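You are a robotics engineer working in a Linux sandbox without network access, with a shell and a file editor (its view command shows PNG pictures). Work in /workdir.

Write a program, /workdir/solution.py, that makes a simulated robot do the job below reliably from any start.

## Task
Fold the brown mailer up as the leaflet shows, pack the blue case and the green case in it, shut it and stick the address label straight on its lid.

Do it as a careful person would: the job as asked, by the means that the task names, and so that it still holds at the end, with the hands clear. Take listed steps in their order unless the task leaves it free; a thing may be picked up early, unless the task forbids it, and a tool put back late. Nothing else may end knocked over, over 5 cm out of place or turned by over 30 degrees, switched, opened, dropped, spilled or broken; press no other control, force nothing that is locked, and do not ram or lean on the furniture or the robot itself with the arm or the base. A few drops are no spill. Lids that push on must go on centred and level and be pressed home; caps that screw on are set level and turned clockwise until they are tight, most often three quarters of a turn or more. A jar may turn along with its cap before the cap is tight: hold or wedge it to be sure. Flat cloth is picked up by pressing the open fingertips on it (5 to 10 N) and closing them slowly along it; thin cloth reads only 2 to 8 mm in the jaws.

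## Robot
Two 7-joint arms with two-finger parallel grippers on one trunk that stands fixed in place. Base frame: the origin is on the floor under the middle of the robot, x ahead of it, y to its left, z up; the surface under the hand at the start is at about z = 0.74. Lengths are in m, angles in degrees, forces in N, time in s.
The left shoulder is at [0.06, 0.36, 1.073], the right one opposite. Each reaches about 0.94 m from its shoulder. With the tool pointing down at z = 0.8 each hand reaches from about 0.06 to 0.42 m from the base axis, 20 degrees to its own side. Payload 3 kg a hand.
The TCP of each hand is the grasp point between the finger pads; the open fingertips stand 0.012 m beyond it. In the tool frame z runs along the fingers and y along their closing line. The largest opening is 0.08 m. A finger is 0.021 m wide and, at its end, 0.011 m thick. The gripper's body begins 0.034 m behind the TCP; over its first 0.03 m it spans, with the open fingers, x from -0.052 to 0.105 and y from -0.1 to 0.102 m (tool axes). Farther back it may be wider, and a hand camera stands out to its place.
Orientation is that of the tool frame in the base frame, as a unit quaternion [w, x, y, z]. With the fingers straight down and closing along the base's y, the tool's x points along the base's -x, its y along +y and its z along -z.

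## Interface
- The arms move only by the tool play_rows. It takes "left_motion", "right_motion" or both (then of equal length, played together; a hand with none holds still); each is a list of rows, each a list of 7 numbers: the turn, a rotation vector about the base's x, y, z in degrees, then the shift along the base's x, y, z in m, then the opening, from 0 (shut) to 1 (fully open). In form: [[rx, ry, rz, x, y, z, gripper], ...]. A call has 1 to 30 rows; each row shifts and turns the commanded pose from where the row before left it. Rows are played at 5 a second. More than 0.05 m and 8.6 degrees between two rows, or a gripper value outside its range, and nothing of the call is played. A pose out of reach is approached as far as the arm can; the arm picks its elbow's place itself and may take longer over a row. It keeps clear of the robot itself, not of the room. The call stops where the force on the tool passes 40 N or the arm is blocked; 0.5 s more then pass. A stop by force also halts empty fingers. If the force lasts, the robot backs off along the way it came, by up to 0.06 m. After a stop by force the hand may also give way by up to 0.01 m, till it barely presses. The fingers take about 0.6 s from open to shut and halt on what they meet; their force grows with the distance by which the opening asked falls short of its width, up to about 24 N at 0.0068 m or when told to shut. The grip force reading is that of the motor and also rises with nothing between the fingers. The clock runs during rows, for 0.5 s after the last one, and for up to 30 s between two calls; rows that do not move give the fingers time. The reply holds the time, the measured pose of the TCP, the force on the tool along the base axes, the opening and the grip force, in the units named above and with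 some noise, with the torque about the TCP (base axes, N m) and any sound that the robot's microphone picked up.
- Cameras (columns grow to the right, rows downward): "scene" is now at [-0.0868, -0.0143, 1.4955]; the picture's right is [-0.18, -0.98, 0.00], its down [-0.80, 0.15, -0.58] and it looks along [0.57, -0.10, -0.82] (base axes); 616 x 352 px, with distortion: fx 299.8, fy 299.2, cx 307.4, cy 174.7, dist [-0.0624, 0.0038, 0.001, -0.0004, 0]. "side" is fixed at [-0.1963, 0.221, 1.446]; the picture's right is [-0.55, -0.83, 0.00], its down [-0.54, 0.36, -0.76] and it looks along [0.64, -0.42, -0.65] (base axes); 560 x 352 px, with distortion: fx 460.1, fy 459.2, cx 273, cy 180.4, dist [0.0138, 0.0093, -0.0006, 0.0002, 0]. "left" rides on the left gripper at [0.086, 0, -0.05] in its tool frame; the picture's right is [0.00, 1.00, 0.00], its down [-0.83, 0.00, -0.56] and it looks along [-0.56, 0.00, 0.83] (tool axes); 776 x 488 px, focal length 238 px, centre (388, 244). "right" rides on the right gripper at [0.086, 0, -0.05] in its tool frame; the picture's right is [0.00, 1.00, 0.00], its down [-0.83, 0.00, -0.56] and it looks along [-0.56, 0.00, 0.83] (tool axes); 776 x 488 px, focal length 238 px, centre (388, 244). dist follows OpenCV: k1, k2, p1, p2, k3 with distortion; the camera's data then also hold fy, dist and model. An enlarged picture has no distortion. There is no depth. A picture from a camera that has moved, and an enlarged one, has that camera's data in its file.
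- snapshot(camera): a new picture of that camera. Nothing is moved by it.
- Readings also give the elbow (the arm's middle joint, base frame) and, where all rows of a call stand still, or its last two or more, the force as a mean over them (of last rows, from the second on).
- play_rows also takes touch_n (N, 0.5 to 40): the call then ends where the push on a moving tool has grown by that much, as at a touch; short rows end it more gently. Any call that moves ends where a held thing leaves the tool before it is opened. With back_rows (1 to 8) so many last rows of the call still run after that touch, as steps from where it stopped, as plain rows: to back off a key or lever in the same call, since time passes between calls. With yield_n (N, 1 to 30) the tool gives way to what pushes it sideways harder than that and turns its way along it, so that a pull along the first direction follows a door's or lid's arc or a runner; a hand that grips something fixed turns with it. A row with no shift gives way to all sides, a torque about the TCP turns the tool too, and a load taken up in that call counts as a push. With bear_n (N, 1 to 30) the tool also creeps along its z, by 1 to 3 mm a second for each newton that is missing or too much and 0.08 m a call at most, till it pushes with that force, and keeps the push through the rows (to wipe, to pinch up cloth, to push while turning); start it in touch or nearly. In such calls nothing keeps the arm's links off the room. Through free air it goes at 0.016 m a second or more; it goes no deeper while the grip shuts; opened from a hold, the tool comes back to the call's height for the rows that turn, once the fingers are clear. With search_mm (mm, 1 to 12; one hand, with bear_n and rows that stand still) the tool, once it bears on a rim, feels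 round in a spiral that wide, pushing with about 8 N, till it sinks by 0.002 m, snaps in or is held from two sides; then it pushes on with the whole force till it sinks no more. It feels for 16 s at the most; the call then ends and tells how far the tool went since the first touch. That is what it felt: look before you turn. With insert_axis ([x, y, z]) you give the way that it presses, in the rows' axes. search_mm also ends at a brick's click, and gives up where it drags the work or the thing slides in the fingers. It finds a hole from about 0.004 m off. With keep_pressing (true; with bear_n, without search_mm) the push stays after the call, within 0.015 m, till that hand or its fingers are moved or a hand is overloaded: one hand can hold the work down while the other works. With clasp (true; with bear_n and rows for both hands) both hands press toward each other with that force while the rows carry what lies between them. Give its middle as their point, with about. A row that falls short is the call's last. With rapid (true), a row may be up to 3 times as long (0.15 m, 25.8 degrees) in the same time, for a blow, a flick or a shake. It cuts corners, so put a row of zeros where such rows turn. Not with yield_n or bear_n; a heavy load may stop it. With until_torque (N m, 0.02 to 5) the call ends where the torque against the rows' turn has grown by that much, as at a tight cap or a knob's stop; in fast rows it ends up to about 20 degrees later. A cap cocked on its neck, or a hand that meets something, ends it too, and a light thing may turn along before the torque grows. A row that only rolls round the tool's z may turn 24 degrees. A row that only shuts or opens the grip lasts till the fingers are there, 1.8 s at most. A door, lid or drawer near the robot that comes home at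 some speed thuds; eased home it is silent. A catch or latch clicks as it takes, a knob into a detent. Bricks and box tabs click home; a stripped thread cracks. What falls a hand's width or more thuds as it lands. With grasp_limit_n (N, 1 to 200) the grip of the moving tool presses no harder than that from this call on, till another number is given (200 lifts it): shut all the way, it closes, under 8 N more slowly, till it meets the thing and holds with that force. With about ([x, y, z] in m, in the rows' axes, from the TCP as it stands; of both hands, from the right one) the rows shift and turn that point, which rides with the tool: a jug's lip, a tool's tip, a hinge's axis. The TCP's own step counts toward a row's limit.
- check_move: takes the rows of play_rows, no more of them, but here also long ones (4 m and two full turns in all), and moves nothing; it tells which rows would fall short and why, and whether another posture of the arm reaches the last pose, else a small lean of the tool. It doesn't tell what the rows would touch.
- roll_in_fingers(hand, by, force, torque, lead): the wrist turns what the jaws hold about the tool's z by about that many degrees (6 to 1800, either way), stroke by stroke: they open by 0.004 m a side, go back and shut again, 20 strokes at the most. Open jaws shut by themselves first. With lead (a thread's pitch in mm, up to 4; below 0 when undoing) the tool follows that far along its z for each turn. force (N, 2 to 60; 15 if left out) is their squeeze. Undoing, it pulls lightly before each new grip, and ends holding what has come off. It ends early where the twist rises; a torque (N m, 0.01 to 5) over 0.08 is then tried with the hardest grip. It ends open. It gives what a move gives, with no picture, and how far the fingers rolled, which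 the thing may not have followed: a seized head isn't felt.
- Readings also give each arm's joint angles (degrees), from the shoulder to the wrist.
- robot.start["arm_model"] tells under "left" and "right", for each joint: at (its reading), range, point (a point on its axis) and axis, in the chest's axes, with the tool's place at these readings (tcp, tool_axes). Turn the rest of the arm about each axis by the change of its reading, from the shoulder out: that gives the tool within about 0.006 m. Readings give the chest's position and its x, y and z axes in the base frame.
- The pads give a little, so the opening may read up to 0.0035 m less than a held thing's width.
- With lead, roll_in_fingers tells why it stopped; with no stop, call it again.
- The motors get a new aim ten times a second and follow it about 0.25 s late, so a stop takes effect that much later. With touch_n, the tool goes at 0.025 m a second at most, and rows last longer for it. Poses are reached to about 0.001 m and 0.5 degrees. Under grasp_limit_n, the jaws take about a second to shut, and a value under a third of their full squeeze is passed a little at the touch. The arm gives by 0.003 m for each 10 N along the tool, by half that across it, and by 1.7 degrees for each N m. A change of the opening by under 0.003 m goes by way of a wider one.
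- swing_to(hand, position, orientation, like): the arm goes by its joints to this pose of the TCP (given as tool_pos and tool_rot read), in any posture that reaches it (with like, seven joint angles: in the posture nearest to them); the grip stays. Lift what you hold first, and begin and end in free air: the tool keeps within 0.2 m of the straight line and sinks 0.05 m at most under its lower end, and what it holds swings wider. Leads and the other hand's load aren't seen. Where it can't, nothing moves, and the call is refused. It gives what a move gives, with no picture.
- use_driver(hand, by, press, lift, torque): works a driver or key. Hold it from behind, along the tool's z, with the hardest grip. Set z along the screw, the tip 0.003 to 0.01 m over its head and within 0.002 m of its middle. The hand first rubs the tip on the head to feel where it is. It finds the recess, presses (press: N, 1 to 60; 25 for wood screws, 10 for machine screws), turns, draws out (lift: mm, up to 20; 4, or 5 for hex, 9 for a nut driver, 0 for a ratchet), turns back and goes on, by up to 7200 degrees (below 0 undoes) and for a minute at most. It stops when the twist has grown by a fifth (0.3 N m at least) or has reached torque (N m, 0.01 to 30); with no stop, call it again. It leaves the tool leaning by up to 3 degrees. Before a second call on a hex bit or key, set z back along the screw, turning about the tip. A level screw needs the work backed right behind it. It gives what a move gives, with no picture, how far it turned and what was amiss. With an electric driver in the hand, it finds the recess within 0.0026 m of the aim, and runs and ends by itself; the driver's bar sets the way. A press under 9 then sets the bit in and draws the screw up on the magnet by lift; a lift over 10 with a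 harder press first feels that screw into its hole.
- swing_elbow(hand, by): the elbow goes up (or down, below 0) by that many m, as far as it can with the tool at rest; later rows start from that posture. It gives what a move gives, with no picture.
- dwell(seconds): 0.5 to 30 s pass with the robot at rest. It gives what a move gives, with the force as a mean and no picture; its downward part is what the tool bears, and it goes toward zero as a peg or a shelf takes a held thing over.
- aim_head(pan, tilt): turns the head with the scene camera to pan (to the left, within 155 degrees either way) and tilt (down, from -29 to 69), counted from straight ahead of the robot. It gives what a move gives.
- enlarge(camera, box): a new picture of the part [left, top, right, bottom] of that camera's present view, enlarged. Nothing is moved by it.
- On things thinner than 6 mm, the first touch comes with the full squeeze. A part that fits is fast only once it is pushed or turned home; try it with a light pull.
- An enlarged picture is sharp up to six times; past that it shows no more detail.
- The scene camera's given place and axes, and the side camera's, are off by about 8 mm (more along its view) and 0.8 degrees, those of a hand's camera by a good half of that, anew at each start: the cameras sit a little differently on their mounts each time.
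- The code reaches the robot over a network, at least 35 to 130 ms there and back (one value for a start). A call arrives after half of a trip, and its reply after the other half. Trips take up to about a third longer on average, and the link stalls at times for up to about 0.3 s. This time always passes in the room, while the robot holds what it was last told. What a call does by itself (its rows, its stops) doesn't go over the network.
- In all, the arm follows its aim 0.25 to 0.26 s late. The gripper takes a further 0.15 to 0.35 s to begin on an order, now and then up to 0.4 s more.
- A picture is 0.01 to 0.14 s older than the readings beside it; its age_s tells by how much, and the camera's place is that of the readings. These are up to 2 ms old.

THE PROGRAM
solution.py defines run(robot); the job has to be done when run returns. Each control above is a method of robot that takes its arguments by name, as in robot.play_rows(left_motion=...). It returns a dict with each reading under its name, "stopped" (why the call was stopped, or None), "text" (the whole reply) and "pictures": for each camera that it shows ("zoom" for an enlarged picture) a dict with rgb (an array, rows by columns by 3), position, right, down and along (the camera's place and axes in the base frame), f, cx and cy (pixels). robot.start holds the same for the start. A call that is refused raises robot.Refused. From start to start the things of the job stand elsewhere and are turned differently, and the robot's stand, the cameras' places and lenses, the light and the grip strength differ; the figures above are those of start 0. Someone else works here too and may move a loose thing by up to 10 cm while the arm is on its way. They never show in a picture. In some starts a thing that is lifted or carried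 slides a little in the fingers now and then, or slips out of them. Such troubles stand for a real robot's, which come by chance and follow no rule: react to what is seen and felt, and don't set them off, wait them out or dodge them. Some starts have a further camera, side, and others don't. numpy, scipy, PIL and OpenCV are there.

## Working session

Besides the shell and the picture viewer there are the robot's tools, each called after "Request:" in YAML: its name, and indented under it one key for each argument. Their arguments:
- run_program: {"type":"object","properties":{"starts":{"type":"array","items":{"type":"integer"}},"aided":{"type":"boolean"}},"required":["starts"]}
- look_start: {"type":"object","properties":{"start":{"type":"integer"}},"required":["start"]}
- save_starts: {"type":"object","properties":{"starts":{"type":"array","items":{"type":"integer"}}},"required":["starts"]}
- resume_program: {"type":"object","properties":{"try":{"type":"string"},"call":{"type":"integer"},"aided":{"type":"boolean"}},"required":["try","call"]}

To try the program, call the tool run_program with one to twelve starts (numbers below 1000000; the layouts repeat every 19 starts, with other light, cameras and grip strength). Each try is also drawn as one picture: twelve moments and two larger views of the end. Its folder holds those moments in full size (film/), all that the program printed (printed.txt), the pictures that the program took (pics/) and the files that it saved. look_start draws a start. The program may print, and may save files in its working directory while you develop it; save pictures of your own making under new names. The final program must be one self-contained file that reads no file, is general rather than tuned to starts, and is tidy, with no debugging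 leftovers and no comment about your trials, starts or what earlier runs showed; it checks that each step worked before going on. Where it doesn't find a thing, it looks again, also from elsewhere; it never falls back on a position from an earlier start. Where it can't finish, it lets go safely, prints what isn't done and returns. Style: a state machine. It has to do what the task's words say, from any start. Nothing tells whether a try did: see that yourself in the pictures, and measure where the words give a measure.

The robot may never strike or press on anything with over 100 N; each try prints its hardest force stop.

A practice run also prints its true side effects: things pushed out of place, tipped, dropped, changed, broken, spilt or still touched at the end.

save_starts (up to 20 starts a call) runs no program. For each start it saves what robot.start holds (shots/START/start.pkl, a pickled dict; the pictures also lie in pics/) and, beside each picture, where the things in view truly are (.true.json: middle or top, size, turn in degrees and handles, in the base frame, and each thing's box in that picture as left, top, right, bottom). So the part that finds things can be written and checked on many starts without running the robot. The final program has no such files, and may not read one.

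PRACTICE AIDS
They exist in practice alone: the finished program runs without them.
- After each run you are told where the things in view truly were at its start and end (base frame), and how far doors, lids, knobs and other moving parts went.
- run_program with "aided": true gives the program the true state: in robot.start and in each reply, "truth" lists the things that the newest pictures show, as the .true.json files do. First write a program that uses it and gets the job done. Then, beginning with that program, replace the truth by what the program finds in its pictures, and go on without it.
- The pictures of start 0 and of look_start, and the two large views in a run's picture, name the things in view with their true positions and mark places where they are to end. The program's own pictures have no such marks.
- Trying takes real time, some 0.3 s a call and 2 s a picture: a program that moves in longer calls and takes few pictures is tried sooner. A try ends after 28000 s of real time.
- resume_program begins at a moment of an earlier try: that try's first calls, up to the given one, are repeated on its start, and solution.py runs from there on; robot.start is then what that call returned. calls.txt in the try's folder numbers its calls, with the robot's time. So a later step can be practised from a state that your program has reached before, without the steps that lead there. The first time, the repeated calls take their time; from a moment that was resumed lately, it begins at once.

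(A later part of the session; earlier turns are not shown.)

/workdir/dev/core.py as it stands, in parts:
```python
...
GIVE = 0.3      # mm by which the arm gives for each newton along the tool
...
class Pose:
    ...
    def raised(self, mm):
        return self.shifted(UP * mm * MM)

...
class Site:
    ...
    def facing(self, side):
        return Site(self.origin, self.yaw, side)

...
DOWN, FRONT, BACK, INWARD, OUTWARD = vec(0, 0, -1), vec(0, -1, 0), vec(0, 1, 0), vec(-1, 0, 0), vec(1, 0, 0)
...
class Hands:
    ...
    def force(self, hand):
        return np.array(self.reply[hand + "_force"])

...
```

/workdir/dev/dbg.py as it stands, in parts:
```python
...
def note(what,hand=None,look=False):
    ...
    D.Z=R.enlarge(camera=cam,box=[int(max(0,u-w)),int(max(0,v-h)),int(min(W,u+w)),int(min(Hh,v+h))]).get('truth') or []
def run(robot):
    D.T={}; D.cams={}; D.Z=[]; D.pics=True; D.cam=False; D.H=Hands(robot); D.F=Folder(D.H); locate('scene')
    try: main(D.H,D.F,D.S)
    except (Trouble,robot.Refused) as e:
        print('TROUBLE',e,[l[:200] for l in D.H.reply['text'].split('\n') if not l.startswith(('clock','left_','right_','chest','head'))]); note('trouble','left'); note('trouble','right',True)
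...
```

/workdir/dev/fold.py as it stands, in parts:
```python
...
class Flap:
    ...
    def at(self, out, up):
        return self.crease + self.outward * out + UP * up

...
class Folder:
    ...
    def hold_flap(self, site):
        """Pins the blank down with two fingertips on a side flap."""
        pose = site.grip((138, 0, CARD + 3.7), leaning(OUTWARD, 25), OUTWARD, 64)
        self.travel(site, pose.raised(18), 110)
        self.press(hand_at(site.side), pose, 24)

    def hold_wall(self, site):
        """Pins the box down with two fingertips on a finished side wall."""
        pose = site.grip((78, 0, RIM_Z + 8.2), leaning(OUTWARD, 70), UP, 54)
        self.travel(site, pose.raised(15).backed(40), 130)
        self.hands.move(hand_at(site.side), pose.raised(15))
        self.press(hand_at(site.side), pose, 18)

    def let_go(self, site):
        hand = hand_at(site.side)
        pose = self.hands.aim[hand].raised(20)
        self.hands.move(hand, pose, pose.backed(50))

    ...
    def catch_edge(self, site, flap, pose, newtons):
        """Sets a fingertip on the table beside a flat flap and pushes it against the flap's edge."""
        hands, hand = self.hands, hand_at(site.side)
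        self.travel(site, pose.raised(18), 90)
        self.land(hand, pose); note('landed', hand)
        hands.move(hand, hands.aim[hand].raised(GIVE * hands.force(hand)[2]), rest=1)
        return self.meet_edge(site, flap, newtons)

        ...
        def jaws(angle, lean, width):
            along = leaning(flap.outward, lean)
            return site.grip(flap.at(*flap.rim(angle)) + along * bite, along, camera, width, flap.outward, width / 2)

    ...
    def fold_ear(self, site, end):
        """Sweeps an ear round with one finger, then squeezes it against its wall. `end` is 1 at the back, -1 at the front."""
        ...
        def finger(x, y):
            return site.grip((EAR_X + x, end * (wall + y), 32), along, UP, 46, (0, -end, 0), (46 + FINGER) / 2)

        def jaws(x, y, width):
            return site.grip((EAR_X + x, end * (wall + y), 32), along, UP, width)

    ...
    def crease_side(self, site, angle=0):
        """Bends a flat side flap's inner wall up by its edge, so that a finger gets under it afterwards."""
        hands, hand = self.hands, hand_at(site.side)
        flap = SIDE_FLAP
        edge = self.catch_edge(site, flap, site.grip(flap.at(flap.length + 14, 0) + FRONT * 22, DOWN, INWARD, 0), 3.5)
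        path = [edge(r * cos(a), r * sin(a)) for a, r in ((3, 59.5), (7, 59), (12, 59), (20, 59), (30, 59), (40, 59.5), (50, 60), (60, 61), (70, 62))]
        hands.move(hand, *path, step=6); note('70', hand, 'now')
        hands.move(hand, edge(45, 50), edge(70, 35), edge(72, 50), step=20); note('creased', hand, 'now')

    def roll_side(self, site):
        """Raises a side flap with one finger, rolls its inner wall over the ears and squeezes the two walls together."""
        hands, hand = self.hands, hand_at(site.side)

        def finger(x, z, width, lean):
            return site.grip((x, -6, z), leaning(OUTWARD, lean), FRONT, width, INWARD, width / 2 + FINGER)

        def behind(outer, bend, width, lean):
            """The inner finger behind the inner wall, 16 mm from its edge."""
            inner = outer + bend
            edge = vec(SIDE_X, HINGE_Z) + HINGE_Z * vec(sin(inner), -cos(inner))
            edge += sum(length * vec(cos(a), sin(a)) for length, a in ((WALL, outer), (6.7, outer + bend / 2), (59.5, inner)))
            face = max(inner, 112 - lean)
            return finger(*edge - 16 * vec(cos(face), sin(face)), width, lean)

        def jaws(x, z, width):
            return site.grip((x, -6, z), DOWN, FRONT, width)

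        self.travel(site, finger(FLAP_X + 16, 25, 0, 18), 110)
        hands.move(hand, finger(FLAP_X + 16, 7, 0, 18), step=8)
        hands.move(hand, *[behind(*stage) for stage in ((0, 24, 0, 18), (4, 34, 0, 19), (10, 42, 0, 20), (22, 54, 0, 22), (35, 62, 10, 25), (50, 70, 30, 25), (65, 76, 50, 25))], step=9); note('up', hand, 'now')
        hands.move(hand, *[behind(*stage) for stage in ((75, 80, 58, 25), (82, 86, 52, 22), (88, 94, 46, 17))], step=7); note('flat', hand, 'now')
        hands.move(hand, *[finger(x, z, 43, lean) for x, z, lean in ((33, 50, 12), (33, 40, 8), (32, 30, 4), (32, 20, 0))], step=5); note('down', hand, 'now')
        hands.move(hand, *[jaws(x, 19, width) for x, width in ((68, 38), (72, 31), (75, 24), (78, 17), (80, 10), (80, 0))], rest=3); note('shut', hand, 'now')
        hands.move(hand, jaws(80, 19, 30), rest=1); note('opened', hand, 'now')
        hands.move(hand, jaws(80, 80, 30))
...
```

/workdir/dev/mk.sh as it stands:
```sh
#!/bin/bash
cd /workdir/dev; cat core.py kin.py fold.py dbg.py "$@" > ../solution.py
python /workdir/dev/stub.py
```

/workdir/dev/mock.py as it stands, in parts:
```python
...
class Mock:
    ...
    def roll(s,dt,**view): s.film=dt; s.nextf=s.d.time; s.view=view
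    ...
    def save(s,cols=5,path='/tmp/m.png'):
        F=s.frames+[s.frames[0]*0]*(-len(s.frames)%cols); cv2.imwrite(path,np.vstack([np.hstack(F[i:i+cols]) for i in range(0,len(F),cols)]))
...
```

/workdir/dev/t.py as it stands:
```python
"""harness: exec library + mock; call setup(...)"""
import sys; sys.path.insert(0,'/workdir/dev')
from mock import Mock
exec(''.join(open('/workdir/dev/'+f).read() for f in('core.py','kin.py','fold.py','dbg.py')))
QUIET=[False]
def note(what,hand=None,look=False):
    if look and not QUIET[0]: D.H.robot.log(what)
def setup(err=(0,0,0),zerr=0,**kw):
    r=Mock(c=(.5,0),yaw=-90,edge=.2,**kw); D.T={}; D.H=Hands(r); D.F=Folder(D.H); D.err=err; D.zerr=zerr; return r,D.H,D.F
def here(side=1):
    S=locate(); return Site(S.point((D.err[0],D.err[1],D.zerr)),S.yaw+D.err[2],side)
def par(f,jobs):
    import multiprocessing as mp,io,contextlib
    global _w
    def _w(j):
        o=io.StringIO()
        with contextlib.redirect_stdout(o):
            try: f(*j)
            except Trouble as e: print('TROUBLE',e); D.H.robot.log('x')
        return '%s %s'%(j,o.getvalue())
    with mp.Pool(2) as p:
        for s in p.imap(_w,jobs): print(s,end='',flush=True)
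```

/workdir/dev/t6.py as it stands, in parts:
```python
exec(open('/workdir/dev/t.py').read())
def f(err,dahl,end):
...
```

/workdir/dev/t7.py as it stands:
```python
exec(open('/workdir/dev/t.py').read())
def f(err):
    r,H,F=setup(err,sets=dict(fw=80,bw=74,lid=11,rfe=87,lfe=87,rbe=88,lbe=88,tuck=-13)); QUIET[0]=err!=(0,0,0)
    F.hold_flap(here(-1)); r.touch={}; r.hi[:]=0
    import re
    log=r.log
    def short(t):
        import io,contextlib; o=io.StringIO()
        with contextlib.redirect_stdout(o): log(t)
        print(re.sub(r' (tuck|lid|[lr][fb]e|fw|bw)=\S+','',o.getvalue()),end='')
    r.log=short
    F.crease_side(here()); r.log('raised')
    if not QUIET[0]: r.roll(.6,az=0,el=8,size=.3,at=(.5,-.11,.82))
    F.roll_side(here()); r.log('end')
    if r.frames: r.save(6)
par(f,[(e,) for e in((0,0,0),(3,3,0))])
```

```bash
cd /workdir/dev; cat mock.py; cat m.py
```

```text
"""Offline mock: blank with plastic creases + two floating compliant hands, robot-like API."""
import numpy as np, mujoco, cv2, ast
from scipy.spatial.transform import Rotation as Rot
A=np.array
def arc(cx,cy,r,a0,a1,n=4): return [(cx+r*np.cos(a),cy+r*np.sin(a)) for a in np.radians(np.linspace(a0,a1,n))]
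def rect(x0,x1,y0,y1): return [(x0,y0),(x1,y0),(x1,y1),(x0,y1)]
P={}  # name: parent, pivot, axis, polys, crease length
P['base']=(None,None,None,[rect(-74.5,74.5,-45.6,45.6)]+[[(s*x,y) for x,y in q] for s in(1,-1) for q in(rect(74.5,83.2,11,45.6),rect(74.5,83.2,-45.6,-11),rect(79.5,83.2,-11,11))],0)
P['fw']=('base',(0,-45.6),(-1,0),[rect(-80,-11,-103.5,-45.6),rect(11,80,-103.5,-45.6),rect(-11,11,-93,-45.6)],160)
P['bw']=('base',(0,45.6),(1,0),[rect(-80,80,45.6,103.6)],160)
P['lid']=('bw',(0,103.6),(1,0),[rect(-72,72,103.6,191.2)],144)
P['tuck']=('lid',(0,191.2),(1,0),[[(-67.5,191.2),(67.5,191.2)]+arc(47.5,222,20,0,90)+arc(-47.5,222,20,90,180)],135)
for s,n in((1,'r'),(-1,'l')):
    m=lambda q:[(s*x,y) for x,y in q]
    ear=[(80,49),(121,49),(121,86),(97,101.5),(80,101.5)]
    P[n+'fe']=('fw',(s*80,-75),(0,-s),[m([(x,-y) for x,y in ear])],52)
    P[n+'be']=('bw',(s*80,75),(0,-s),[m(ear)],52)
    P[n+'ow']=('base',(s*83.2,0),(0,-s),[m(rect(83.2,141.3,-46.5,46.5))],91)
    P[n+'wt']=(n+'ow',(s*141.3,0),(0,-s),[m(rect(141.3,148,-42.5,42.5))],85)
    P[n+'iw']=(n+'wt',(s*148,0),(0,-s),[m([(148,-42.3),(204.5,-39.5),(204.5,39.5),(148,42.3)]),m(rect(204.5,207.5,-9,9))],85)
    P[n+'w']=('lid',(s*72,145),(0,-s),[m([(72,106),(88,111),(103,121),(114,132),(121,143),(121,167),(72,184)])],78)
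FULL={'fw':'front wall','bw':'back wall','lid':'lid','tuck':'tuck flap'}
for n,w in(('r','right'),('l','left')): FULL.update({n+'fe':w+' front ear',n+'be':w+' back ear',n+'ow':w+' outer wall',n+'wt':w+' wall top',n+'iw':w+' inner wall',n+'w':w+' lid wing'})
SETX=[0,14,21,31,40,58,88,113,132,141,147,180,400]; SETY=[0,0,4,10,15.5,27,44.5,59,72,78,83,104,320]
MX=[0,6,12,21,40,88,147,400]; MY=[0,.042,.065,.095,.135,.185,.23,.26]
def vs(v): return ' '.join('%.6f'%x for x in np.ravel(v))
def build(c,yaw,edge,cases):
    meshes=[]
    def mesh(v): meshes.append('<mesh name="m%d" vertex="%s"/>'%(len(meshes),vs(A(v)/1000))); return 'm%d'%(len(meshes)-1)
    def panel(n):
        par,piv,ax,polys,L=P[n]
        s='<body name="%s" %s>'%(n,'pos="%f %f 0.7415" euler="0 0 %f"'%(c[0],c[1],yaw) if par is None else '')
        s+='<joint type="free" damping="0.00002"/>' if par is None else '<joint name="%s" pos="%s" axis="%s" armature="0.00001" damping="%f" range="-170 178"/>'%(n,vs(A([*piv,0])/1000),vs([*ax,0]),L*1e-5)
        for i,q in enumerate(polys): s+='<geom name="%s.%d" type="mesh" mesh="%s" density="150" friction="0.45" rgba=".8 .6 .38 1"/>'%(n,i,mesh([(x,y,z) for x,y in q for z in(-1.5,1.5)]))
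        if n=='base': s+='<site name="rslot" pos=".0765 0 0" size=".001"/><site name="lslot" pos="-.0765 0 0" size=".001"/>'
        if n[1:]=='iw': s+='<site name="%s" pos="%f 0 0" size=".001"/>'%(n,.206 if n[0]=='r' else -.206)
        return s+''.join(panel(k) for k in P if P[k][0]==n)+'</body>'
    def hand(h,y):
        g=lambda n,v,col,mu=.85:'<body gravcomp="1"><geom name="%s.%s" type="mesh" mesh="%s" mass=".001" priority="1" friction="%f .004" condim="4" rgba="%s 1" contype="%d" conaffinity="%d"/></body>'%(h,n,mesh(v),mu,col,2 if h=='left' else 4,5 if h=='left' else 3)
        box=lambda x,y,z:[(a,b,c_) for a in x for b in y for c_ in z]
        s='<body name="%s" pos="0.45 %f 1.02" quat="0 0 1 0" gravcomp="1"><joint type="free"/><inertial pos="0 0 0" mass="3" diaginertia=".03 .03 .03"/>'%(h,y)
        s+=g('body',[(a*t,b*w,z) for t,w,z in((14,98,-34),(20,102,-40),(23,102,-60),(27,100,-85),(27,80,-110)) for a in(1,-1) for b in(1,-1)],'.9 .9 .9',.6)
        s+=g('block',box((-52,-20),(-13,13),(-46,-83)),'.6 .6 .9',.6)
        Rc=Rot.from_euler('y',-34,degrees=True).as_matrix()
        s+=g('cam',A(box((-12.5,12.5),(-12.5,12.5),(-12.5,12.5)))@Rc.T+[95,0,-67],'.9 .3 .3',.6)
        s+=g('stick',[(x,b,z+d) for x,z in((30,-97),(85,-72)) for b in(-6,6) for d in(-5,5)],'.5 .3 .3',.6)
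        s+=g('link7',[(x,y_,z) for x,y_ in arc(0,0,45,0,330,12) for z in(-110,-260)],'.8 .8 .8',.6)
        for k in(1,-1):
            s+='<body name="%s%d" gravcomp="1"><joint name="%s%d" type="slide" axis="0 %d 0" range="0 .04" damping="60" armature=".5"/><inertial pos="0 0 0" mass=".05" diaginertia="1e-5 1e-5 1e-5"/>'%(h,k,h,k,k)
            s+=g('fin%d'%k,[(a*t,k*y_,z) for t,ys,z in((8.75,(1.2,11),12),(10.5,(1.5,25),-23),(10.5,(1.5,26),-36)) for a in(1,-1) for y_ in ys],'.35 .35 .35')
            s+=g('pad%d'%k,box((-8.5,8.5),(0,8*k),(-6,11.2)),'.15 .15 .15')+'</body>'
        return s+'</body>'
    body=panel('base')+hand('left',.25)+hand('right',-.3)
    for i,(x,y,a) in enumerate(cases): body+='<body name="case%d" pos="%f %f .748" euler="0 0 %f"><freejoint/><geom name="case%d." type="box" size=".049 .026 .008" mass=".05" friction=".45" rgba="%s 1"/></body>'%(i,x,y,a,i,('.2 .3 .9','.2 .8 .4')[i])
    ex=''.join('<exclude body1="%s1" body2="%s-1"/>'%(h,h) for h in('left','right'))+'<exclude body1="row" body2="riw"/><exclude body1="low" body2="liw"/>'*0
    eq=''.join('<joint joint1="%s1" joint2="%s-1" solref=".004 1" solimp=".999 .9999 .001"/>'%(h,h) for h in('left','right'))
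    eq+=''.join('<connect site1="%siw" site2="%sslot" active="false" solref=".01 1"/>'%(n,n) for n in 'rl')
    return mujoco.MjModel.from_xml_string('''<mujoco><option timestep="0.002" integrator="implicitfast" cone="elliptic" impratio="100"/>
<default><geom solref=".005 1" solimp=".98 .995 .001"/></default><asset>%s</asset><worldbody>
<geom name="table." type="box" size=".4 .9 .02" pos="%f 0 .72" priority="1" friction=".3" rgba=".55 .62 .66 1"/>%s</worldbody><contact>%s</contact><equality>%s</equality></mujoco>'''%(''.join(meshes),edge+.4,body,ex,eq))
class Mock:
    class Refused(Exception): pass
    def __init__(s,c=(.5,0),yaw=-90,edge=.35,cases=(),law='plateau',seed=0,sets=None,gain=1,dahl=1.):
        s.m=m=build(c,yaw,edge,cases); s.d=d=mujoco.MjData(m); s.rng=np.random.default_rng(seed); s.law=law; s.nc=len(cases)
        s.J=[n for n in P if n!='base']; s.jid=A([m.joint(n).id for n in s.J]); s.qa=m.jnt_qposadr[s.jid]; s.L=A([P[n][4] for n in s.J])/160*gain
        s.peak=np.zeros(len(s.J))+14.; s.rest=np.zeros(len(s.J)); s.latch={'r':False,'l':False}
        for n,v in (sets or {}).items():
            i=s.J.index(n); s.rest[i]=v; s.peak[i]=max(14,np.interp(abs(v),SETY[1:],SETX[1:])); d.qpos[s.qa[i]]=np.radians(v)
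        s.dahl=np.sign(s.rest)*dahl; s.th=np.degrees(d.qpos[s.qa])
        s.H={}
        for h in('left','right'):
            b=m.body(h); da=m.jnt_dofadr[b.jntadr[0]]; m.dof_damping[da:da+3]=170; m.dof_damping[da+3:da+6]=2
            f=[m.joint(h+k).id for k in('1','-1')]; d.qpos[m.jnt_qposadr[f]]=.04
            s.H[h]=dict(b=b.id,da=da,qa=m.jnt_qposadr[b.jntadr[0]],fq=m.jnt_qposadr[f],fd=m.jnt_dofadr[f],g=1.,lim=24.,keep=False,F=np.zeros(3),T=np.zeros(3),gf=0,off=np.zeros(3))
        for h,H in s.H.items(): H['p'],H['R']=s.pose(h); H['ap'],H['aR']=s.pose(h)
        s.frames=[]; s.film=0; s.touch={}; s.sounds=[]; s.hi=np.zeros(len(s.J)); s.view=dict(); s.maxF=0
        s.step(.3); s.start=s.reply(None); s.start['arm_model']=ast.literal_eval(open('/workdir/runs/002_start4/printed.txt').read().split('\n')[1]); s.start['pictures']={}
    def pose(s,h): b=s.H[h]['b']; return s.d.xpos[b].copy(),s.d.xmat[b].reshape(3,3).copy()
    def creases(s):
        th=np.degrees(s.d.qpos[s.qa]); s.hi=np.maximum(s.hi,th)
        s.peak=np.maximum(s.peak,abs(th)); e=s.peak-np.interp(s.peak,SETX,SETY)
        s.rest=np.clip(s.rest,th-e,th+e)
        band=.5+.1*abs(s.rest); s.dahl=np.clip(s.dahl-(th-s.th)/2.5,-1,1); s.th=th
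        k=np.interp(s.peak,MX,MY)/(e+2*band)
        s.m.jnt_stiffness[s.jid]=k*s.L*57.3; s.m.qpos_spring[s.qa]=np.radians(s.rest+band*(s.dahl-np.sign(s.rest)))
        for i,n in enumerate('rl'):
            if not s.latch[n] and th[s.J.index(n+'iw')]>50 and np.linalg.norm(s.d.site_xpos[s.m.site(n+'iw').id]-s.d.site_xpos[s.m.site(n+'slot').id])<.003: s.latch[n]=True; s.sounds.append('a click'); s.d.eq_active[2+i]=1
    def step(s,T,fn=None):
        m,d=s.m,s.d; n=max(1,int(round(T/.008))); e=np.zeros(3); q=np.zeros(4); q2=np.zeros(4)
        for i in range(n):
            if fn: fn((i+1)/n)
            for h,H in s.H.items():
                p,R=s.pose(h); H['ap']+=(H['p']-H['ap'])*.06; mujoco.mju_mat2Quat(q,(H['R']@H['aR'].T).ravel()); mujoco.mju_quat2Vel(e,q,1)
                mujoco.mju_axisAngle2Quat(q2,e/(np.linalg.norm(e)+1e-12),np.linalg.norm(e)*.06); M=np.zeros(9); mujoco.mju_quat2Mat(M,q2); H['aR']=M.reshape(3,3)@H['aR']
                mujoco.mju_mat2Quat(q,(H['aR']@R.T).ravel()); mujoco.mju_quat2Vel(e,q,1)
                F=2600*(H['ap']+H['off']-p); Tq=34*e; d.xfrc_applied[H['b']]=[*F,*Tq]; v=d.qvel[H['da']:H['da']+6]
                H['F']=H['F']*.8+.2*(170*v[:3]-F); H['T']=H['T']*.8+.2*(2*R@v[3:]-Tq)
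                w=d.qpos[H['fq']].sum(); H['gf']=np.clip((H['g']*.08-w)*3500,-H['lim'],24); d.qfrc_applied[H['fd']]=H['gf']; m.dof_damping[H['fd']]=300
            s.creases()
            mujoco.mj_step(m,d,4)
            if i%5==0:
                f=np.zeros(6)
                for j in range(d.ncon):
                    a,b=sorted([m.geom(int(g)).name for g in d.contact[j].geom],key=lambda x:not x.startswith(('left','right')))
                    if a.startswith(('left','right')):
                        mujoco.mj_contactForce(m,d,j,f); k=a[0].upper()+a.split('.')[1][:3]+'-'+(b if b.startswith(('left','right')) else b.split('.')[0]); s.touch[k]=max(s.touch.get(k,0),f[0])
            if s.film and d.time>=s.nextf: s.nextf+=s.film; s.shot()
    def ang(s): return dict(zip(s.J,np.degrees(s.d.qpos[s.qa])))
    def truth(s):
        b=s.m.body('base').id; R=s.d.xmat[b].reshape(3,3)
        T=[dict(name='brown mailer',centre=s.d.xpos[b].tolist(),yaw=np.degrees(np.arctan2(R[1,0],R[0,0])),tilt=np.degrees(np.arccos(min(1,R[2,2]))),exact=True)]
        for i in range(s.nc):
            b=s.m.body('case%d'%i).id; R=s.d.xmat[b].reshape(3,3); T.append(dict(name='case',centre=s.d.xpos[b].tolist(),yaw=np.degrees(np.arctan2(R[1,0],R[0,0]))))
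        return T+[dict(name='brown mailer '+FULL[n],now=a) for n,a in s.ang().items()]
    def reply(s,stopped):
        r=dict(clock=round(s.d.time,1),stopped=stopped,text='\n'.join('sound: '+x for x in s.sounds),truth=s.truth(),pictures={}); s.sounds=[]
        r['chest position']=[0,0,1.0723]; r['chest axes']=np.eye(3).tolist()
        for h,H in s.H.items():
            p,R=s.pose(h); q=Rot.from_matrix(R).as_quat()
            r.update({h+'_tool_pos':p-H['off'],h+'_tool_rot':[q[3],*q[:3]],h+'_force':H['F'].copy(),h+'_ft_torque':H['T'].copy(),h+'_gripper_width':s.d.qpos[H['fq']].sum(),h+'_gripper_force':abs(H['gf']),h+'_joint angles':s.start['arm_model'][h]['at'] if hasattr(s,'start') else [0,0,0,120,0,50,0]})
        return r
    def reset(s,h): H=s.H[h]; H['p'],H['R']=s.pose(h); H['p']=H['p']-H['off']; H['keep']=False
    def play_rows(s,left_motion=None,right_motion=None,touch_n=None,bear_n=None,keep_pressing=False,grasp_limit_n=None,rapid=False,insert_axis=None):
        rows={h:A(v,float) for h,v in(('left',left_motion),('right',right_motion)) if v is not None}; N=len(next(iter(rows.values()))); assert N<=30; stop=None
        for h,v in rows.items():
            assert (np.linalg.norm(v[:,:3],axis=1)<=8.6).all() and (np.linalg.norm(v[:,3:6],axis=1)<=.05).all() and (v[:,6]>=0).all() and (v[:,6]<=1).all()
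            if s.H[h]['keep']: s.reset(h)
            if grasp_limit_n: s.H[h]['lim']=min(24,grasp_limit_n)
        F0={h:s.H[h]['F'].copy() for h in rows}
        for i in range(N):
            T=max(.2,max(np.linalg.norm(v[i,3:6]) for v in rows.values())/.025) if touch_n else .2
            for h,v in rows.items():
                if not v[i,:6].any() and abs(v[i,6]-s.H[h]['g'])>.04: T=max(T,.9)
            n=int(round(T/.04))
            for k in range(n):
                for h,v in rows.items():
                    H=s.H[h]; H['p']=H['p']+v[i,3:6]/n; H['R']=Rot.from_rotvec(v[i,:3]/n,degrees=True).as_matrix()@H['R']; H['g']=v[i,6]
                    if bear_n: z=H['R'][:,2] if insert_axis is None else A(insert_axis); H['p']=H['p']+z*np.clip((bear_n+H['F']@z)*.001,-.02,.02)*.04
                    if touch_n and np.linalg.norm(H['F']-F0[h])>touch_n: stop='touch'
                for H in s.H.values():
                    s.maxF=max(s.maxF,np.linalg.norm(H['F']))
                    if np.linalg.norm(H['F'])>40: stop='force'
                if stop: break
                s.step(.04)
            if stop: break
        if stop:
            for h in s.H:
                if stop=='force' or not s.H[h]['keep']: s.reset(h)
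        s.step(.5); r=s.reply(stop)
        if bear_n:
            for h in rows:
                if keep_pressing: s.H[h]['keep']=True
        return r
    def dwell(s,seconds): s.step(seconds); return s.reply(None)
    def swing_to(s,hand,position,orientation,like=None):
        H=s.H[hand]; s.d.qpos[H['qa']:H['qa']+7]=[*position,*orientation]; mujoco.mj_forward(s.m,s.d); H['p'],H['R']=s.pose(hand); H['ap'],H['aR']=s.pose(hand); H['keep']=False; s.step(.1); return s.reply(None)
    def snapshot(s,camera): return dict(truth=s.truth(),pictures={},text='',stopped=None)
    enlarge=lambda s,camera,box:s.snapshot(camera)
    def log(s,t=''):
        a=s.ang(); T=s.truth()[0]
        print('%-10s t=%.0f'%(t,s.d.time),' '.join('%s=%.0f%s'%(n,a[n],'(%.0f)'%h if h>a[n]+6 else '') for n,h in zip(s.J,s.hi) if abs(a[n])>1.5 or h>8),'| at %.1f %.1f z%.1f yaw%.1f tilt%.0f'%(*(A(T['centre'])*1000-[500,0,741.5]),T['yaw']+90,T['tilt']),'latch' *sum(s.latch.values()),'|',' '.join('%s:%.0f'%kv for kv in s.touch.items() if kv[1]>.15))
        s.touch={}; s.hi=np.degrees(s.d.qpos[s.qa])
    def roll(s,dt,**view): s.film=dt; s.nextf=s.d.time; s.view=view
    def shot(s,**kw):
        v=dict(az=-25,el=25,at=(.52,0,.81),size=.42,W=300,Hh=230); v.update(s.view); v.update(kw); W,Hh=v['W'],v['Hh']
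        az,el=np.radians([v['az'],v['el']]); f=A([np.cos(el)*np.cos(az),-np.cos(el)*np.sin(az),-np.sin(el)]); r=np.cross(f,[0,0,1]); r/=np.linalg.norm(r); dn=np.cross(f,r); D=1.5
        u,w=np.meshgrid((np.arange(W)-W/2)/W*v['size']/D,(np.arange(Hh)-Hh/2)/W*v['size']/D); V=(f+u[...,None]*r+w[...,None]*dn).reshape(-1,3); V/=np.linalg.norm(V,axis=1)[:,None]
        g=np.zeros(len(V),np.int32); dist=np.zeros(len(V)); nr=np.zeros(len(V)*3)
        mujoco.mj_multiRay(s.m,s.d,A(v['at'])-D*f,V.ravel(),None,1,-1,g,dist,nr,len(V),5)
        sh=.45+.55*abs(nr.reshape(-1,3)@A([-.5,.3,.81])); im=(s.m.geom_rgba[g,2::-1]*sh[:,None]*255*(g>=0)[:,None]).reshape(Hh,W,3); bid=s.m.geom_bodyid[g].reshape(Hh,W)
        im[1:][bid[1:]!=bid[:-1]]*=.4; im[:,1:][bid[:,1:]!=bid[:,:-1]]*=.4; im=im.astype('u1').copy(); cv2.putText(im,'%.1f'%s.d.time,(2,12),0,.45,(0,255,255),1); s.frames.append(im)
    def save(s,cols=5,path='/tmp/m.png'):
        F=s.frames+[s.frames[0]*0]*(-len(s.frames)%cols); cv2.imwrite(path,np.vstack([np.hstack(F[i:i+cols]) for i in range(0,len(F),cols)]))
if __name__=='__main__':
    import time
    t=time.time(); r=Mock(sets=dict(fw=80,bw=80,rfe=90,rbe=90,riw=20)); r.step(1); print(time.time()-t); r.log(); t=time.time(); r.shot(size=.8); r.shot(az=60); print(time.time()-t); r.save(2)
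import sys,runpy; sys.path.insert(0,'/workdir/dev')
from mock import Mock
kw=eval('dict(%s)'%(sys.argv[1] if len(sys.argv)>1 else '')); film=kw.pop('film',None)
r=Mock(**kw)
if film: t0=film.pop('t0',0); r.roll(film.pop('dt'),**film); r.nextf=t0
runpy.run_path('/workdir/solution.py')['run'](r); r.log('end'); print('maxF',r.maxF)
if r.frames: r.save(6)
```

View /workdir/start0/pics/000_scene.png

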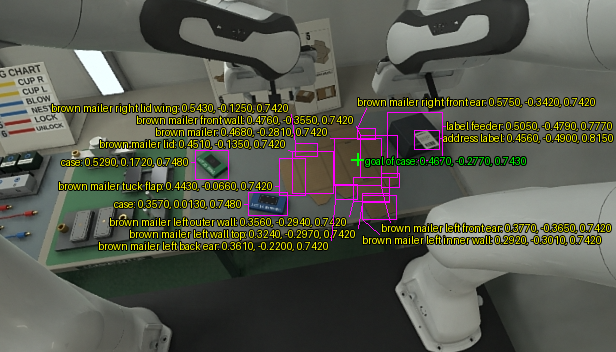

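```bash
cd /workdir/dev; time python t7.py
```

```text
((0, 0, 0),) 70         t=22 rwt=36 riw=36 | at -0.0 0.2 z0.0 yaw-0.0 tilt0  | Lfin-lwt:12 Rfin-table:1 Rfin-riw:2
creased    t=23 rwt=12(36) riw=12(36) | at -0.0 0.2 z0.1 yaw-0.0 tilt0  | Rfin-riw:0 Lfin-lwt:12
raised     t=23 rwt=12 riw=12 | at -0.0 0.2 z0.1 yaw-0.0 tilt0  | 
up         t=31 row=60 rwt=46 riw=36 | at -0.0 0.2 z0.0 yaw-0.0 tilt0  | Lfin-lwt:12 Rfin-riw:1
flat       t=34 row=82 rwt=61 riw=40 | at -0.0 0.2 z0.0 yaw-0.0 tilt0  | Rfin-riw:1 Lfin-lwt:11
down       t=36 row=88 rwt=72 riw=69 | at -0.0 0.2 z0.0 yaw-0.0 tilt0  | Rfin-riw:1 Lfin-lwt:11 Rpad-row:2 Rpad-riw:2
shut       t=39 row=90 rwt=68 riw=113 | at -0.1 0.4 z0.0 yaw-0.0 tilt0 latch | Rpad-row:13 Rpad-riw:12 Lfin-lwt:11
opened     t=40 row=89 rwt=70 riw=109 | at -0.1 0.4 z0.1 yaw-0.0 tilt0 latch | Rpad-riw:1 Lfin-lwt:12
end        t=41 row=89 rwt=70 riw=109 | at -0.1 0.4 z0.1 yaw-0.0 tilt0 latch | Lfin-lwt:12
((3, 3, 0),) raised     t=23 rwt=7(28) riw=14(40) | at -0.0 0.7 z0.0 yaw-0.0 tilt0  | Lfin-lwt:12 Rfin-table:1 Rfin-riw:6
TROUBLE the right hand was stopped: force
x          t=35 row=79 rwt=57 riw=40 | at 0.0 0.8 z-0.0 yaw-0.0 tilt0  | Lfin-lwt:12 Rfin-riw:1 Rpad-rwt:2 Rpad-row:19
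real	0m27.655s
user	0m47.654s
sys	0m0.438s
```

View /tmp/m.png

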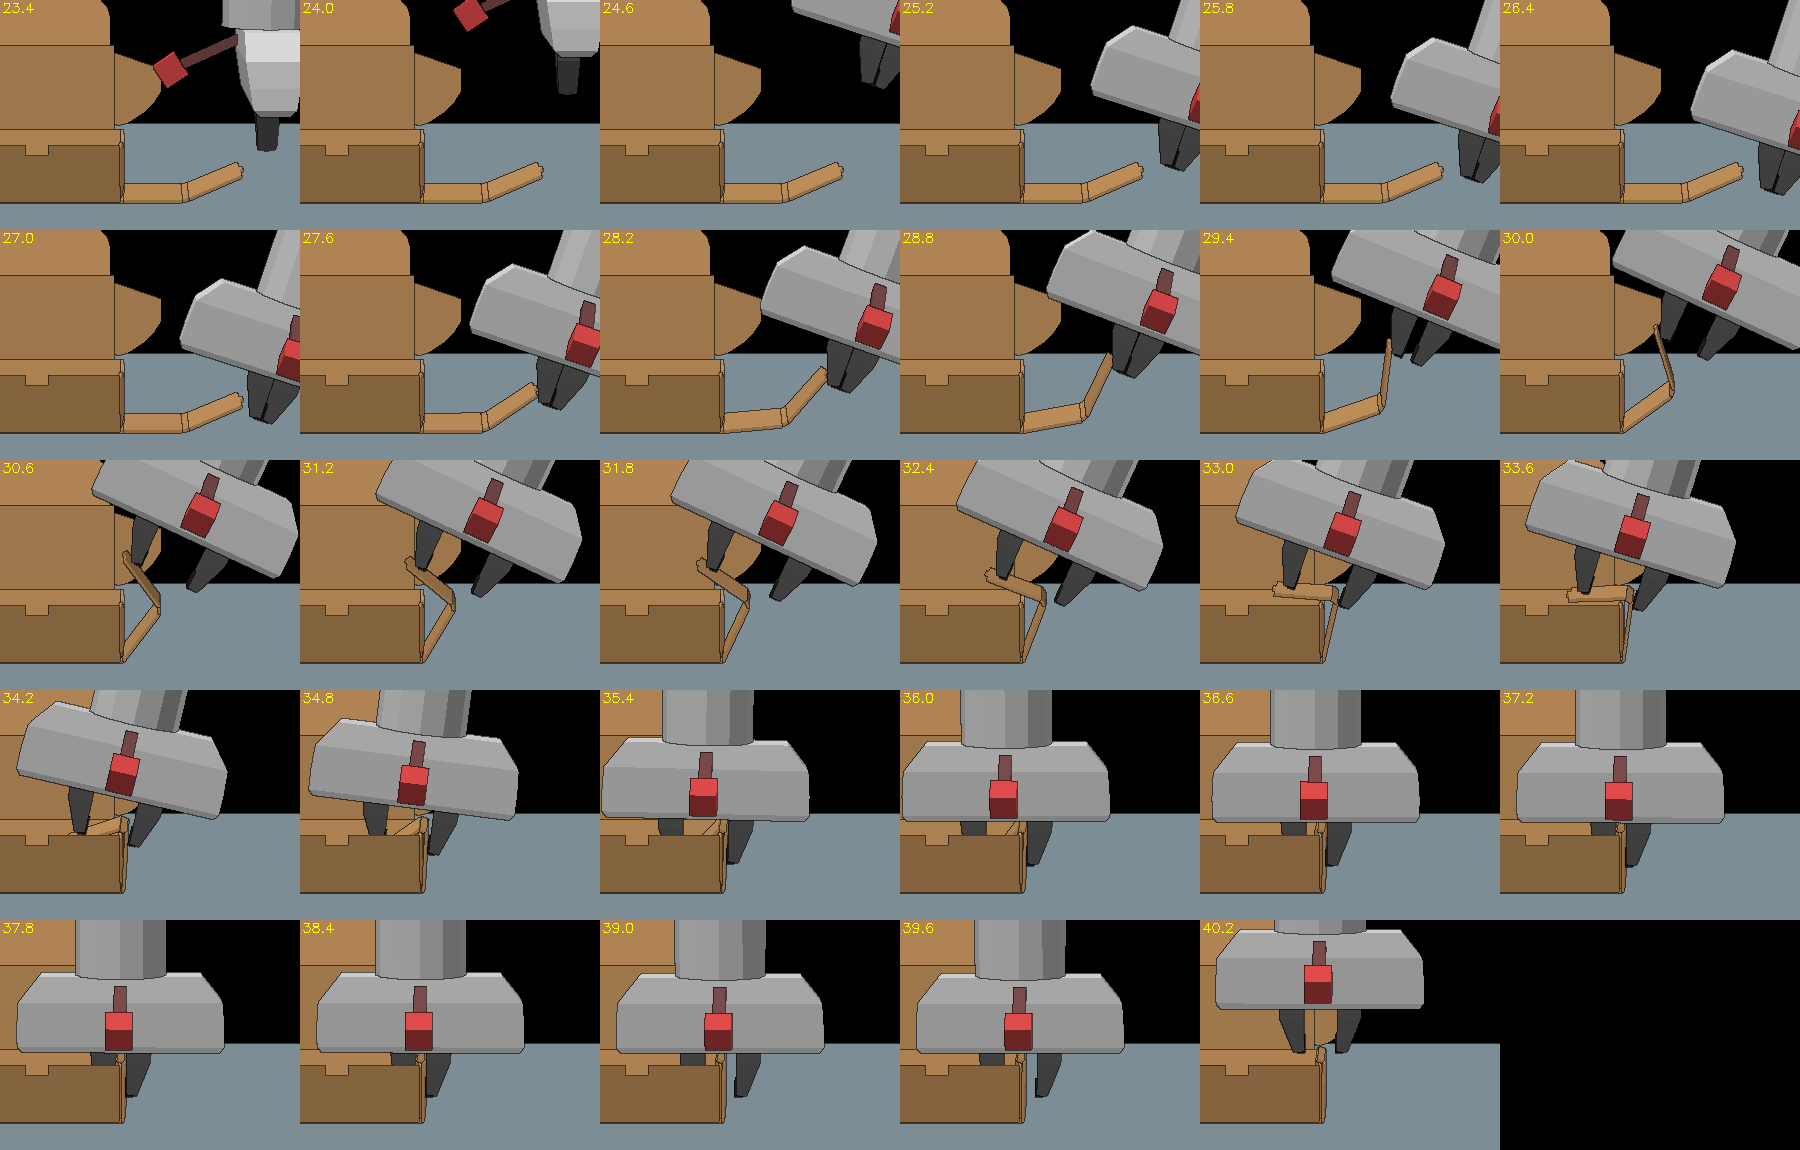

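```bash
cd /workdir/dev; cat > t7.py <<'E'
exec(open('/workdir/dev/t.py').read())
import re
def f(err,film=False):
    r,H,F=setup(err,sets=dict(fw=80,bw=74,lid=11,rfe=87,lfe=87,rbe=88,lbe=88,tuck=-13)); QUIET[0]=not film
    F.hold_flap(here(-1)); r.touch={}; r.hi[:]=0
    log=r.log
    def short(t):
        import io,contextlib; o=io.StringIO()
        with contextlib.redirect_stdout(o): log(t)
        print(re.sub(r' (tuck|lid|[lr][fb]e|fw|bw)=\S+','',o.getvalue()),end='')
    r.log=short
    F.crease_side(here())
    if film: r.roll(.4,az=0,el=0,size=.2,at=(.5,-.08,.81)); r.nextf+=7
    try: F.roll_side(here()); r.log('end')
    finally:
        if r.frames: r.frames=r.frames[:24]; r.save(6)
par(f,eval(sys.argv[1]))
E
python t7.py "[((3,3,0),True)]"
```

```text
((3, 3, 0), True) 70         t=22 rwt=28 riw=40 | at -0.0 0.7 z0.0 yaw-0.0 tilt0  | Lfin-lwt:12 Rfin-table:1 Rfin-riw:6
creased    t=23 rwt=7(28) riw=14(40) | at -0.0 0.7 z0.0 yaw-0.0 tilt0  | Rfin-riw:4 Lfin-lwt:12
up         t=31 row=51 rwt=50 riw=39 | at -0.0 0.7 z0.0 yaw-0.0 tilt0  | Lfin-lwt:12 Rfin-riw:1
flat       t=34 row=76 rwt=56 riw=40 | at 0.0 0.7 z0.1 yaw-0.0 tilt0  | Rfin-riw:1 Lfin-lwt:12 Rpad-rwt:2 Rpad-row:11
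TROUBLE the right hand was stopped: force
x          t=35 row=79 rwt=57 riw=40 | at 0.0 0.8 z-0.0 yaw-0.0 tilt0  | Rpad-row:19 Rfin-riw:1 Lfin-lwt:12 Rpad-rwt:1
```

View /tmp/m.png

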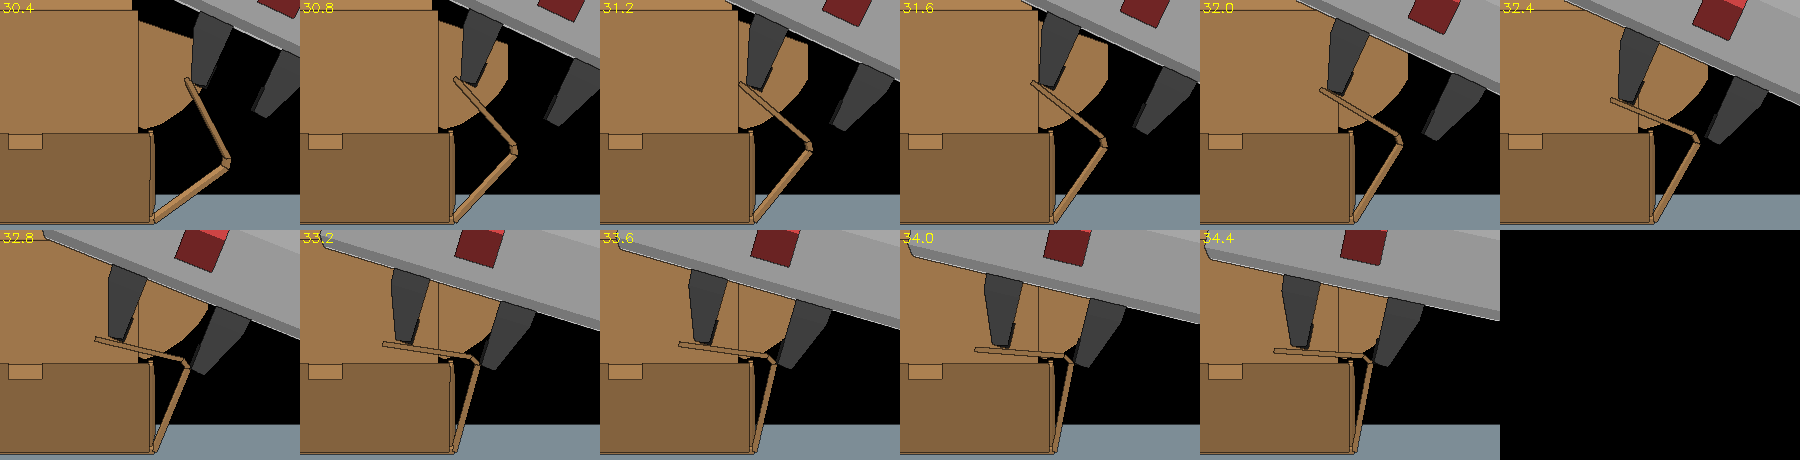

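```bash
cd /workdir/dev; python - <<'E'
s=open('fold.py').read()
s=s.replace("(35, 62, 10, 25), (50, 70, 30, 25), (65, 76, 50, 25))]","(35, 62, 20, 25), (50, 70, 50, 25), (65, 76, 74, 26))]")
s=s.replace("((75, 80, 58, 25), (82, 86, 52, 22), (88, 94, 46, 17))]","((75, 80, 76, 27), (82, 86, 74, 28), (85, 89, 64, 28), (87, 92, 55, 27), (88, 95, 50, 25))]")
s=s.replace("[finger(x, z, 43, lean) for x, z, lean in ((33, 50, 12), (33, 40, 8), (32, 30, 4), (32, 20, 0))]","[finger(x, z, w, lean) for x, z, w, lean in ((33, 50, 46, 19), (33, 40, 44, 12), (32, 30, 44, 5), (32, 20, 44, 0))]")
open('fold.py','w').write(s)
E
python t7.py "[(e,) for e in((3,3,0),(-3,3,0),(3,-3,0),(-3,-3,0),(5,0,2),(-5,0,-2))]"
```

```text
((3, 3, 0),) end        t=41 row=90 rwt=68 riw=111 | at 0.0 -0.3 z0.0 yaw0.0 tilt0 latch | Lfin-lwt:12 Rfin-table:1 Rfin-riw:6 Rpad-row:13 Rpad-riw:17 Rbod-rwt:8
((-3, 3, 0),) end        t=41 lwt=-2 liw=2 | at -0.2 0.1 z0.0 yaw-0.1 tilt0  | Lfin-lwt:1 Lfin-liw:11 Rfin-riw:4 Rpad-rfe:10
((3, -3, 0),) end        t=41 | at 0.2 -0.2 z0.0 yaw0.1 tilt0  | Lfin-lwt:12 Rfin-table:1 Rpad-rfe:11
((-3, -3, 0),) end        t=41 row=90 rwt=70 riw=109 lwt=-2 liw=2 | at 0.1 1.2 z0.0 yaw0.0 tilt0 latch | Lfin-lwt:1 Lfin-liw:10 Rfin-table:1 Rfin-riw:3 Rpad-riw:10 Rpad-row:15
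((5, 0, 2),) end        t=41 | at 0.1 0.0 z0.1 yaw0.0 tilt0  | Lfin-low:13 Lfin-lwt:7 Rfin-table:1 Rpad-rfe:11
((-5, 0, -2),) end        t=41 lwt=-2 liw=2 | at -0.3 0.0 z0.1 yaw-0.1 tilt0  | Lfin-liw:13 Rfin-riw:1 Rpad-rfe:14
```

```bash
cd /workdir/dev; python - <<'E'
s=open('fold.py').read()
s=s.replace("flap.at(flap.length + 14, 0) + FRONT * 22","flap.at(flap.length + 17, 0) + FRONT * 24")
open('fold.py','w').write(s)
s=open('mock.py').read()
s=s.replace("H['p']=H['p']+z*np.clip((bear_n+H['F']@z)*.001,-.02,.02)*.04","H['p']=H['p']+z*(.016 if -H['F']@z<.4 and not v[i,:6].any() else np.clip((bear_n+H['F']@z)*.001,-.02,.02))*.04")
open('mock.py','w').write(s)
E
python t7.py "[(e,) for e in((3,3,0),(-3,3,0),(3,-3,0),(-3,-3,0),(5,0,2),(-5,0,-2))]"
```

```text
((3, 3, 0),) end        t=41 | at 0.0 0.0 z0.0 yaw0.0 tilt0  | Lfin-lwt:12 Rfin-table:1 Rpad-rfe:10
((-3, 3, 0),) end        t=41 lwt=-2 liw=2 | at 0.0 0.0 z0.0 yaw0.0 tilt0  | Lfin-liw:10 Rfin-table:1 Rfin-riw:2 Rpad-rfe:10 Lfin-lwt:1
((3, -3, 0),) end        t=41 | at 0.2 -0.2 z0.0 yaw0.1 tilt0  | Lfin-lwt:12 Rfin-table:1 Rpad-rfe:11
((-3, -3, 0),) end        t=41 row=90 rwt=70 riw=110 lwt=-2 liw=2 | at 0.1 1.2 z0.0 yaw0.0 tilt0 latch | Lfin-lwt:1 Lfin-liw:10 Rfin-table:1 Rfin-riw:3 Rpad-riw:11 Rpad-row:14
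((5, 0, 2),) end        t=41 | at 0.1 0.0 z0.0 yaw0.0 tilt0  | Lfin-low:13 Lfin-lwt:7 Rfin-table:1 Rpad-rfe:11
((-5, 0, -2),) end        t=41 row=89 rwt=62 riw=109(117) low=-9(0) lwt=9 liw=14 | at 1.7 6.0 z42.7 yaw0.7 tilt13  | Lfin-liw:14 Rfin-table:1 Rfin-riw:8 Rpad-riw:14 Rpad-row:24 Lfin-lwt:3 Rbod-rwt:0
```

```bash
cd /workdir/dev; python - <<'E'
s=open('fold.py').read()
s=s.replace("raised(GIVE * hands.force(hand)[2]), rest=1)\n        return","raised(GIVE * hands.force(hand)[2] + 0.6), rest=1)\n        return")
open('fold.py','w').write(s)
E
python t7.py "[(e,) for e in((3,3,0),(-3,3,0),(3,-3,0),(-3,-3,0),(4,0,2),(-4,0,-2))]"; ls /workdir/runs | tail -3; sed -n 170,185p /workdir/runs/043*/calls.txt | cut -c1-150
```

```text
((3, 3, 0),) end        t=41 row=89 rwt=72 riw=107 | at 0.0 0.0 z0.0 yaw0.0 tilt0 latch | Lfin-lwt:12 Rfin-table:1 Rfin-riw:2 Rpad-riw:13 Rpad-row:12 Rbod-rwt:9
((-3, 3, 0),) end        t=41 row=90 rwt=68 riw=111 lwt=-2 liw=2 | at -0.1 1.4 z0.0 yaw-0.1 tilt0 latch | Lfin-liw:10 Rfin-table:1 Rfin-riw:10 Lfin-lwt:1 Rpad-riw:12 Rpad-row:16
((3, -3, 0),) end        t=41 row=89 rwt=69 riw=110 | at 0.0 -0.1 z0.0 yaw0.0 tilt0 latch | Lfin-lwt:12 Rfin-table:1 Rfin-riw:2 Rpad-row:13 Rpad-riw:13 Rbod-rwt:8
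((-3, -3, 0),) end        t=41 row=90 rwt=70 riw=110 lwt=-2 liw=2 | at 0.1 1.2 z0.0 yaw0.0 tilt0 latch | Lfin-lwt:1 Lfin-liw:10 Rfin-table:1 Rfin-riw:3 Rpad-riw:10 Rpad-row:15
((4, 0, 2),) TROUBLE the right hand was stopped: force
x          t=36 row=89 rwt=27(64) riw=90(98) | at -1.7 0.1 z0.0 yaw-0.7 tilt0  | Lfin-low:13 Lfin-lwt:7 Rfin-table:1 Rfin-riw:14 Rpad-riw:24 Rpad-row:6
((-4, 0, -2),) end        t=41 row=90 rwt=66 riw=112 lwt=-2 liw=2 | at 1.6 1.9 z0.1 yaw0.5 tilt0 latch | Lfin-lwt:4 Lfin-liw:10 Rfin-table:1 Rfin-riw:7 Rpad-riw:19 Rpad-row:29
041_start8
042_start8
043_start8
170 260.7 s snapshot
171 265.0 s play_rows
172 265.1 s enlarge
173 269.0 s play_rows
174 269.1 s enlarge
175 271.4 s play_rows
176 273.6 s play_rows
177 274.4 s play_rows
178 274.6 s enlarge
179 274.7 s snapshot
180 274.9 s snapshot
181 276.5 s play_rows
182 279.6 s swing_to
183 280.6 s play_rows
184 281.7 s play_rows
185 285.3 s play_rows
```

```bash
cd /workdir/dev; python - <<'E'
s=open('fold.py').read()
s=s.replace("((33, 50, 46, 19), (33, 40, 44, 12), (32, 30, 44, 5), (32, 20, 44, 0))","((33, 50, 46, 19), (33, 40, 44, 12), (32, 30, 44, 5), (32, 23, 44, 0))")
s=s.replace("jaws(x, 19, width)","jaws(x, 23, width)").replace("jaws(80, 19, 30)","jaws(80, 23, 30)")
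open('fold.py','w').write(s)
s=open('dbg.py').read()
m=open('/workdir/runs/002_start4/printed.txt').read().split('\n')[1]
if 'MODEL=' not in s:
    s=s.replace("def run(robot):\n","MODEL=%s\ndef run(robot):\n    robot.start.setdefault('arm_model',MODEL)\n"%m)
open('dbg.py','w').write(s)
E
cat > e24.py <<'E'
def main(H,F,S):
    F.fold_ear(here(),-1); note('EAR','right',True)
    F.fold_ear(here(),1); note('EAR','right',True)
    F.let_go(S.facing(-1)); F.hold_flap(here(1))
    F.fold_ear(here(-1),-1); note('EAR','left',True)
    F.fold_ear(here(-1),1); note('EAR','left',True)
    F.crease_side(here(-1)); F.roll_side(here(-1)); note('SIDE','left',True)
    F.let_go(S.facing(1)); F.hold_wall(here(-1))
    F.crease_side(here(1)); F.roll_side(here(1)); note('SIDE','right',True)
    F.let_go(S.facing(-1)); note('END','right',True)
E
./mk.sh e24.py | tail -3; grep -c MODEL dbg.py
```

```text
stub ok 61 ["TROUBLE the edge of the side flap was not met ['']"]
2
```

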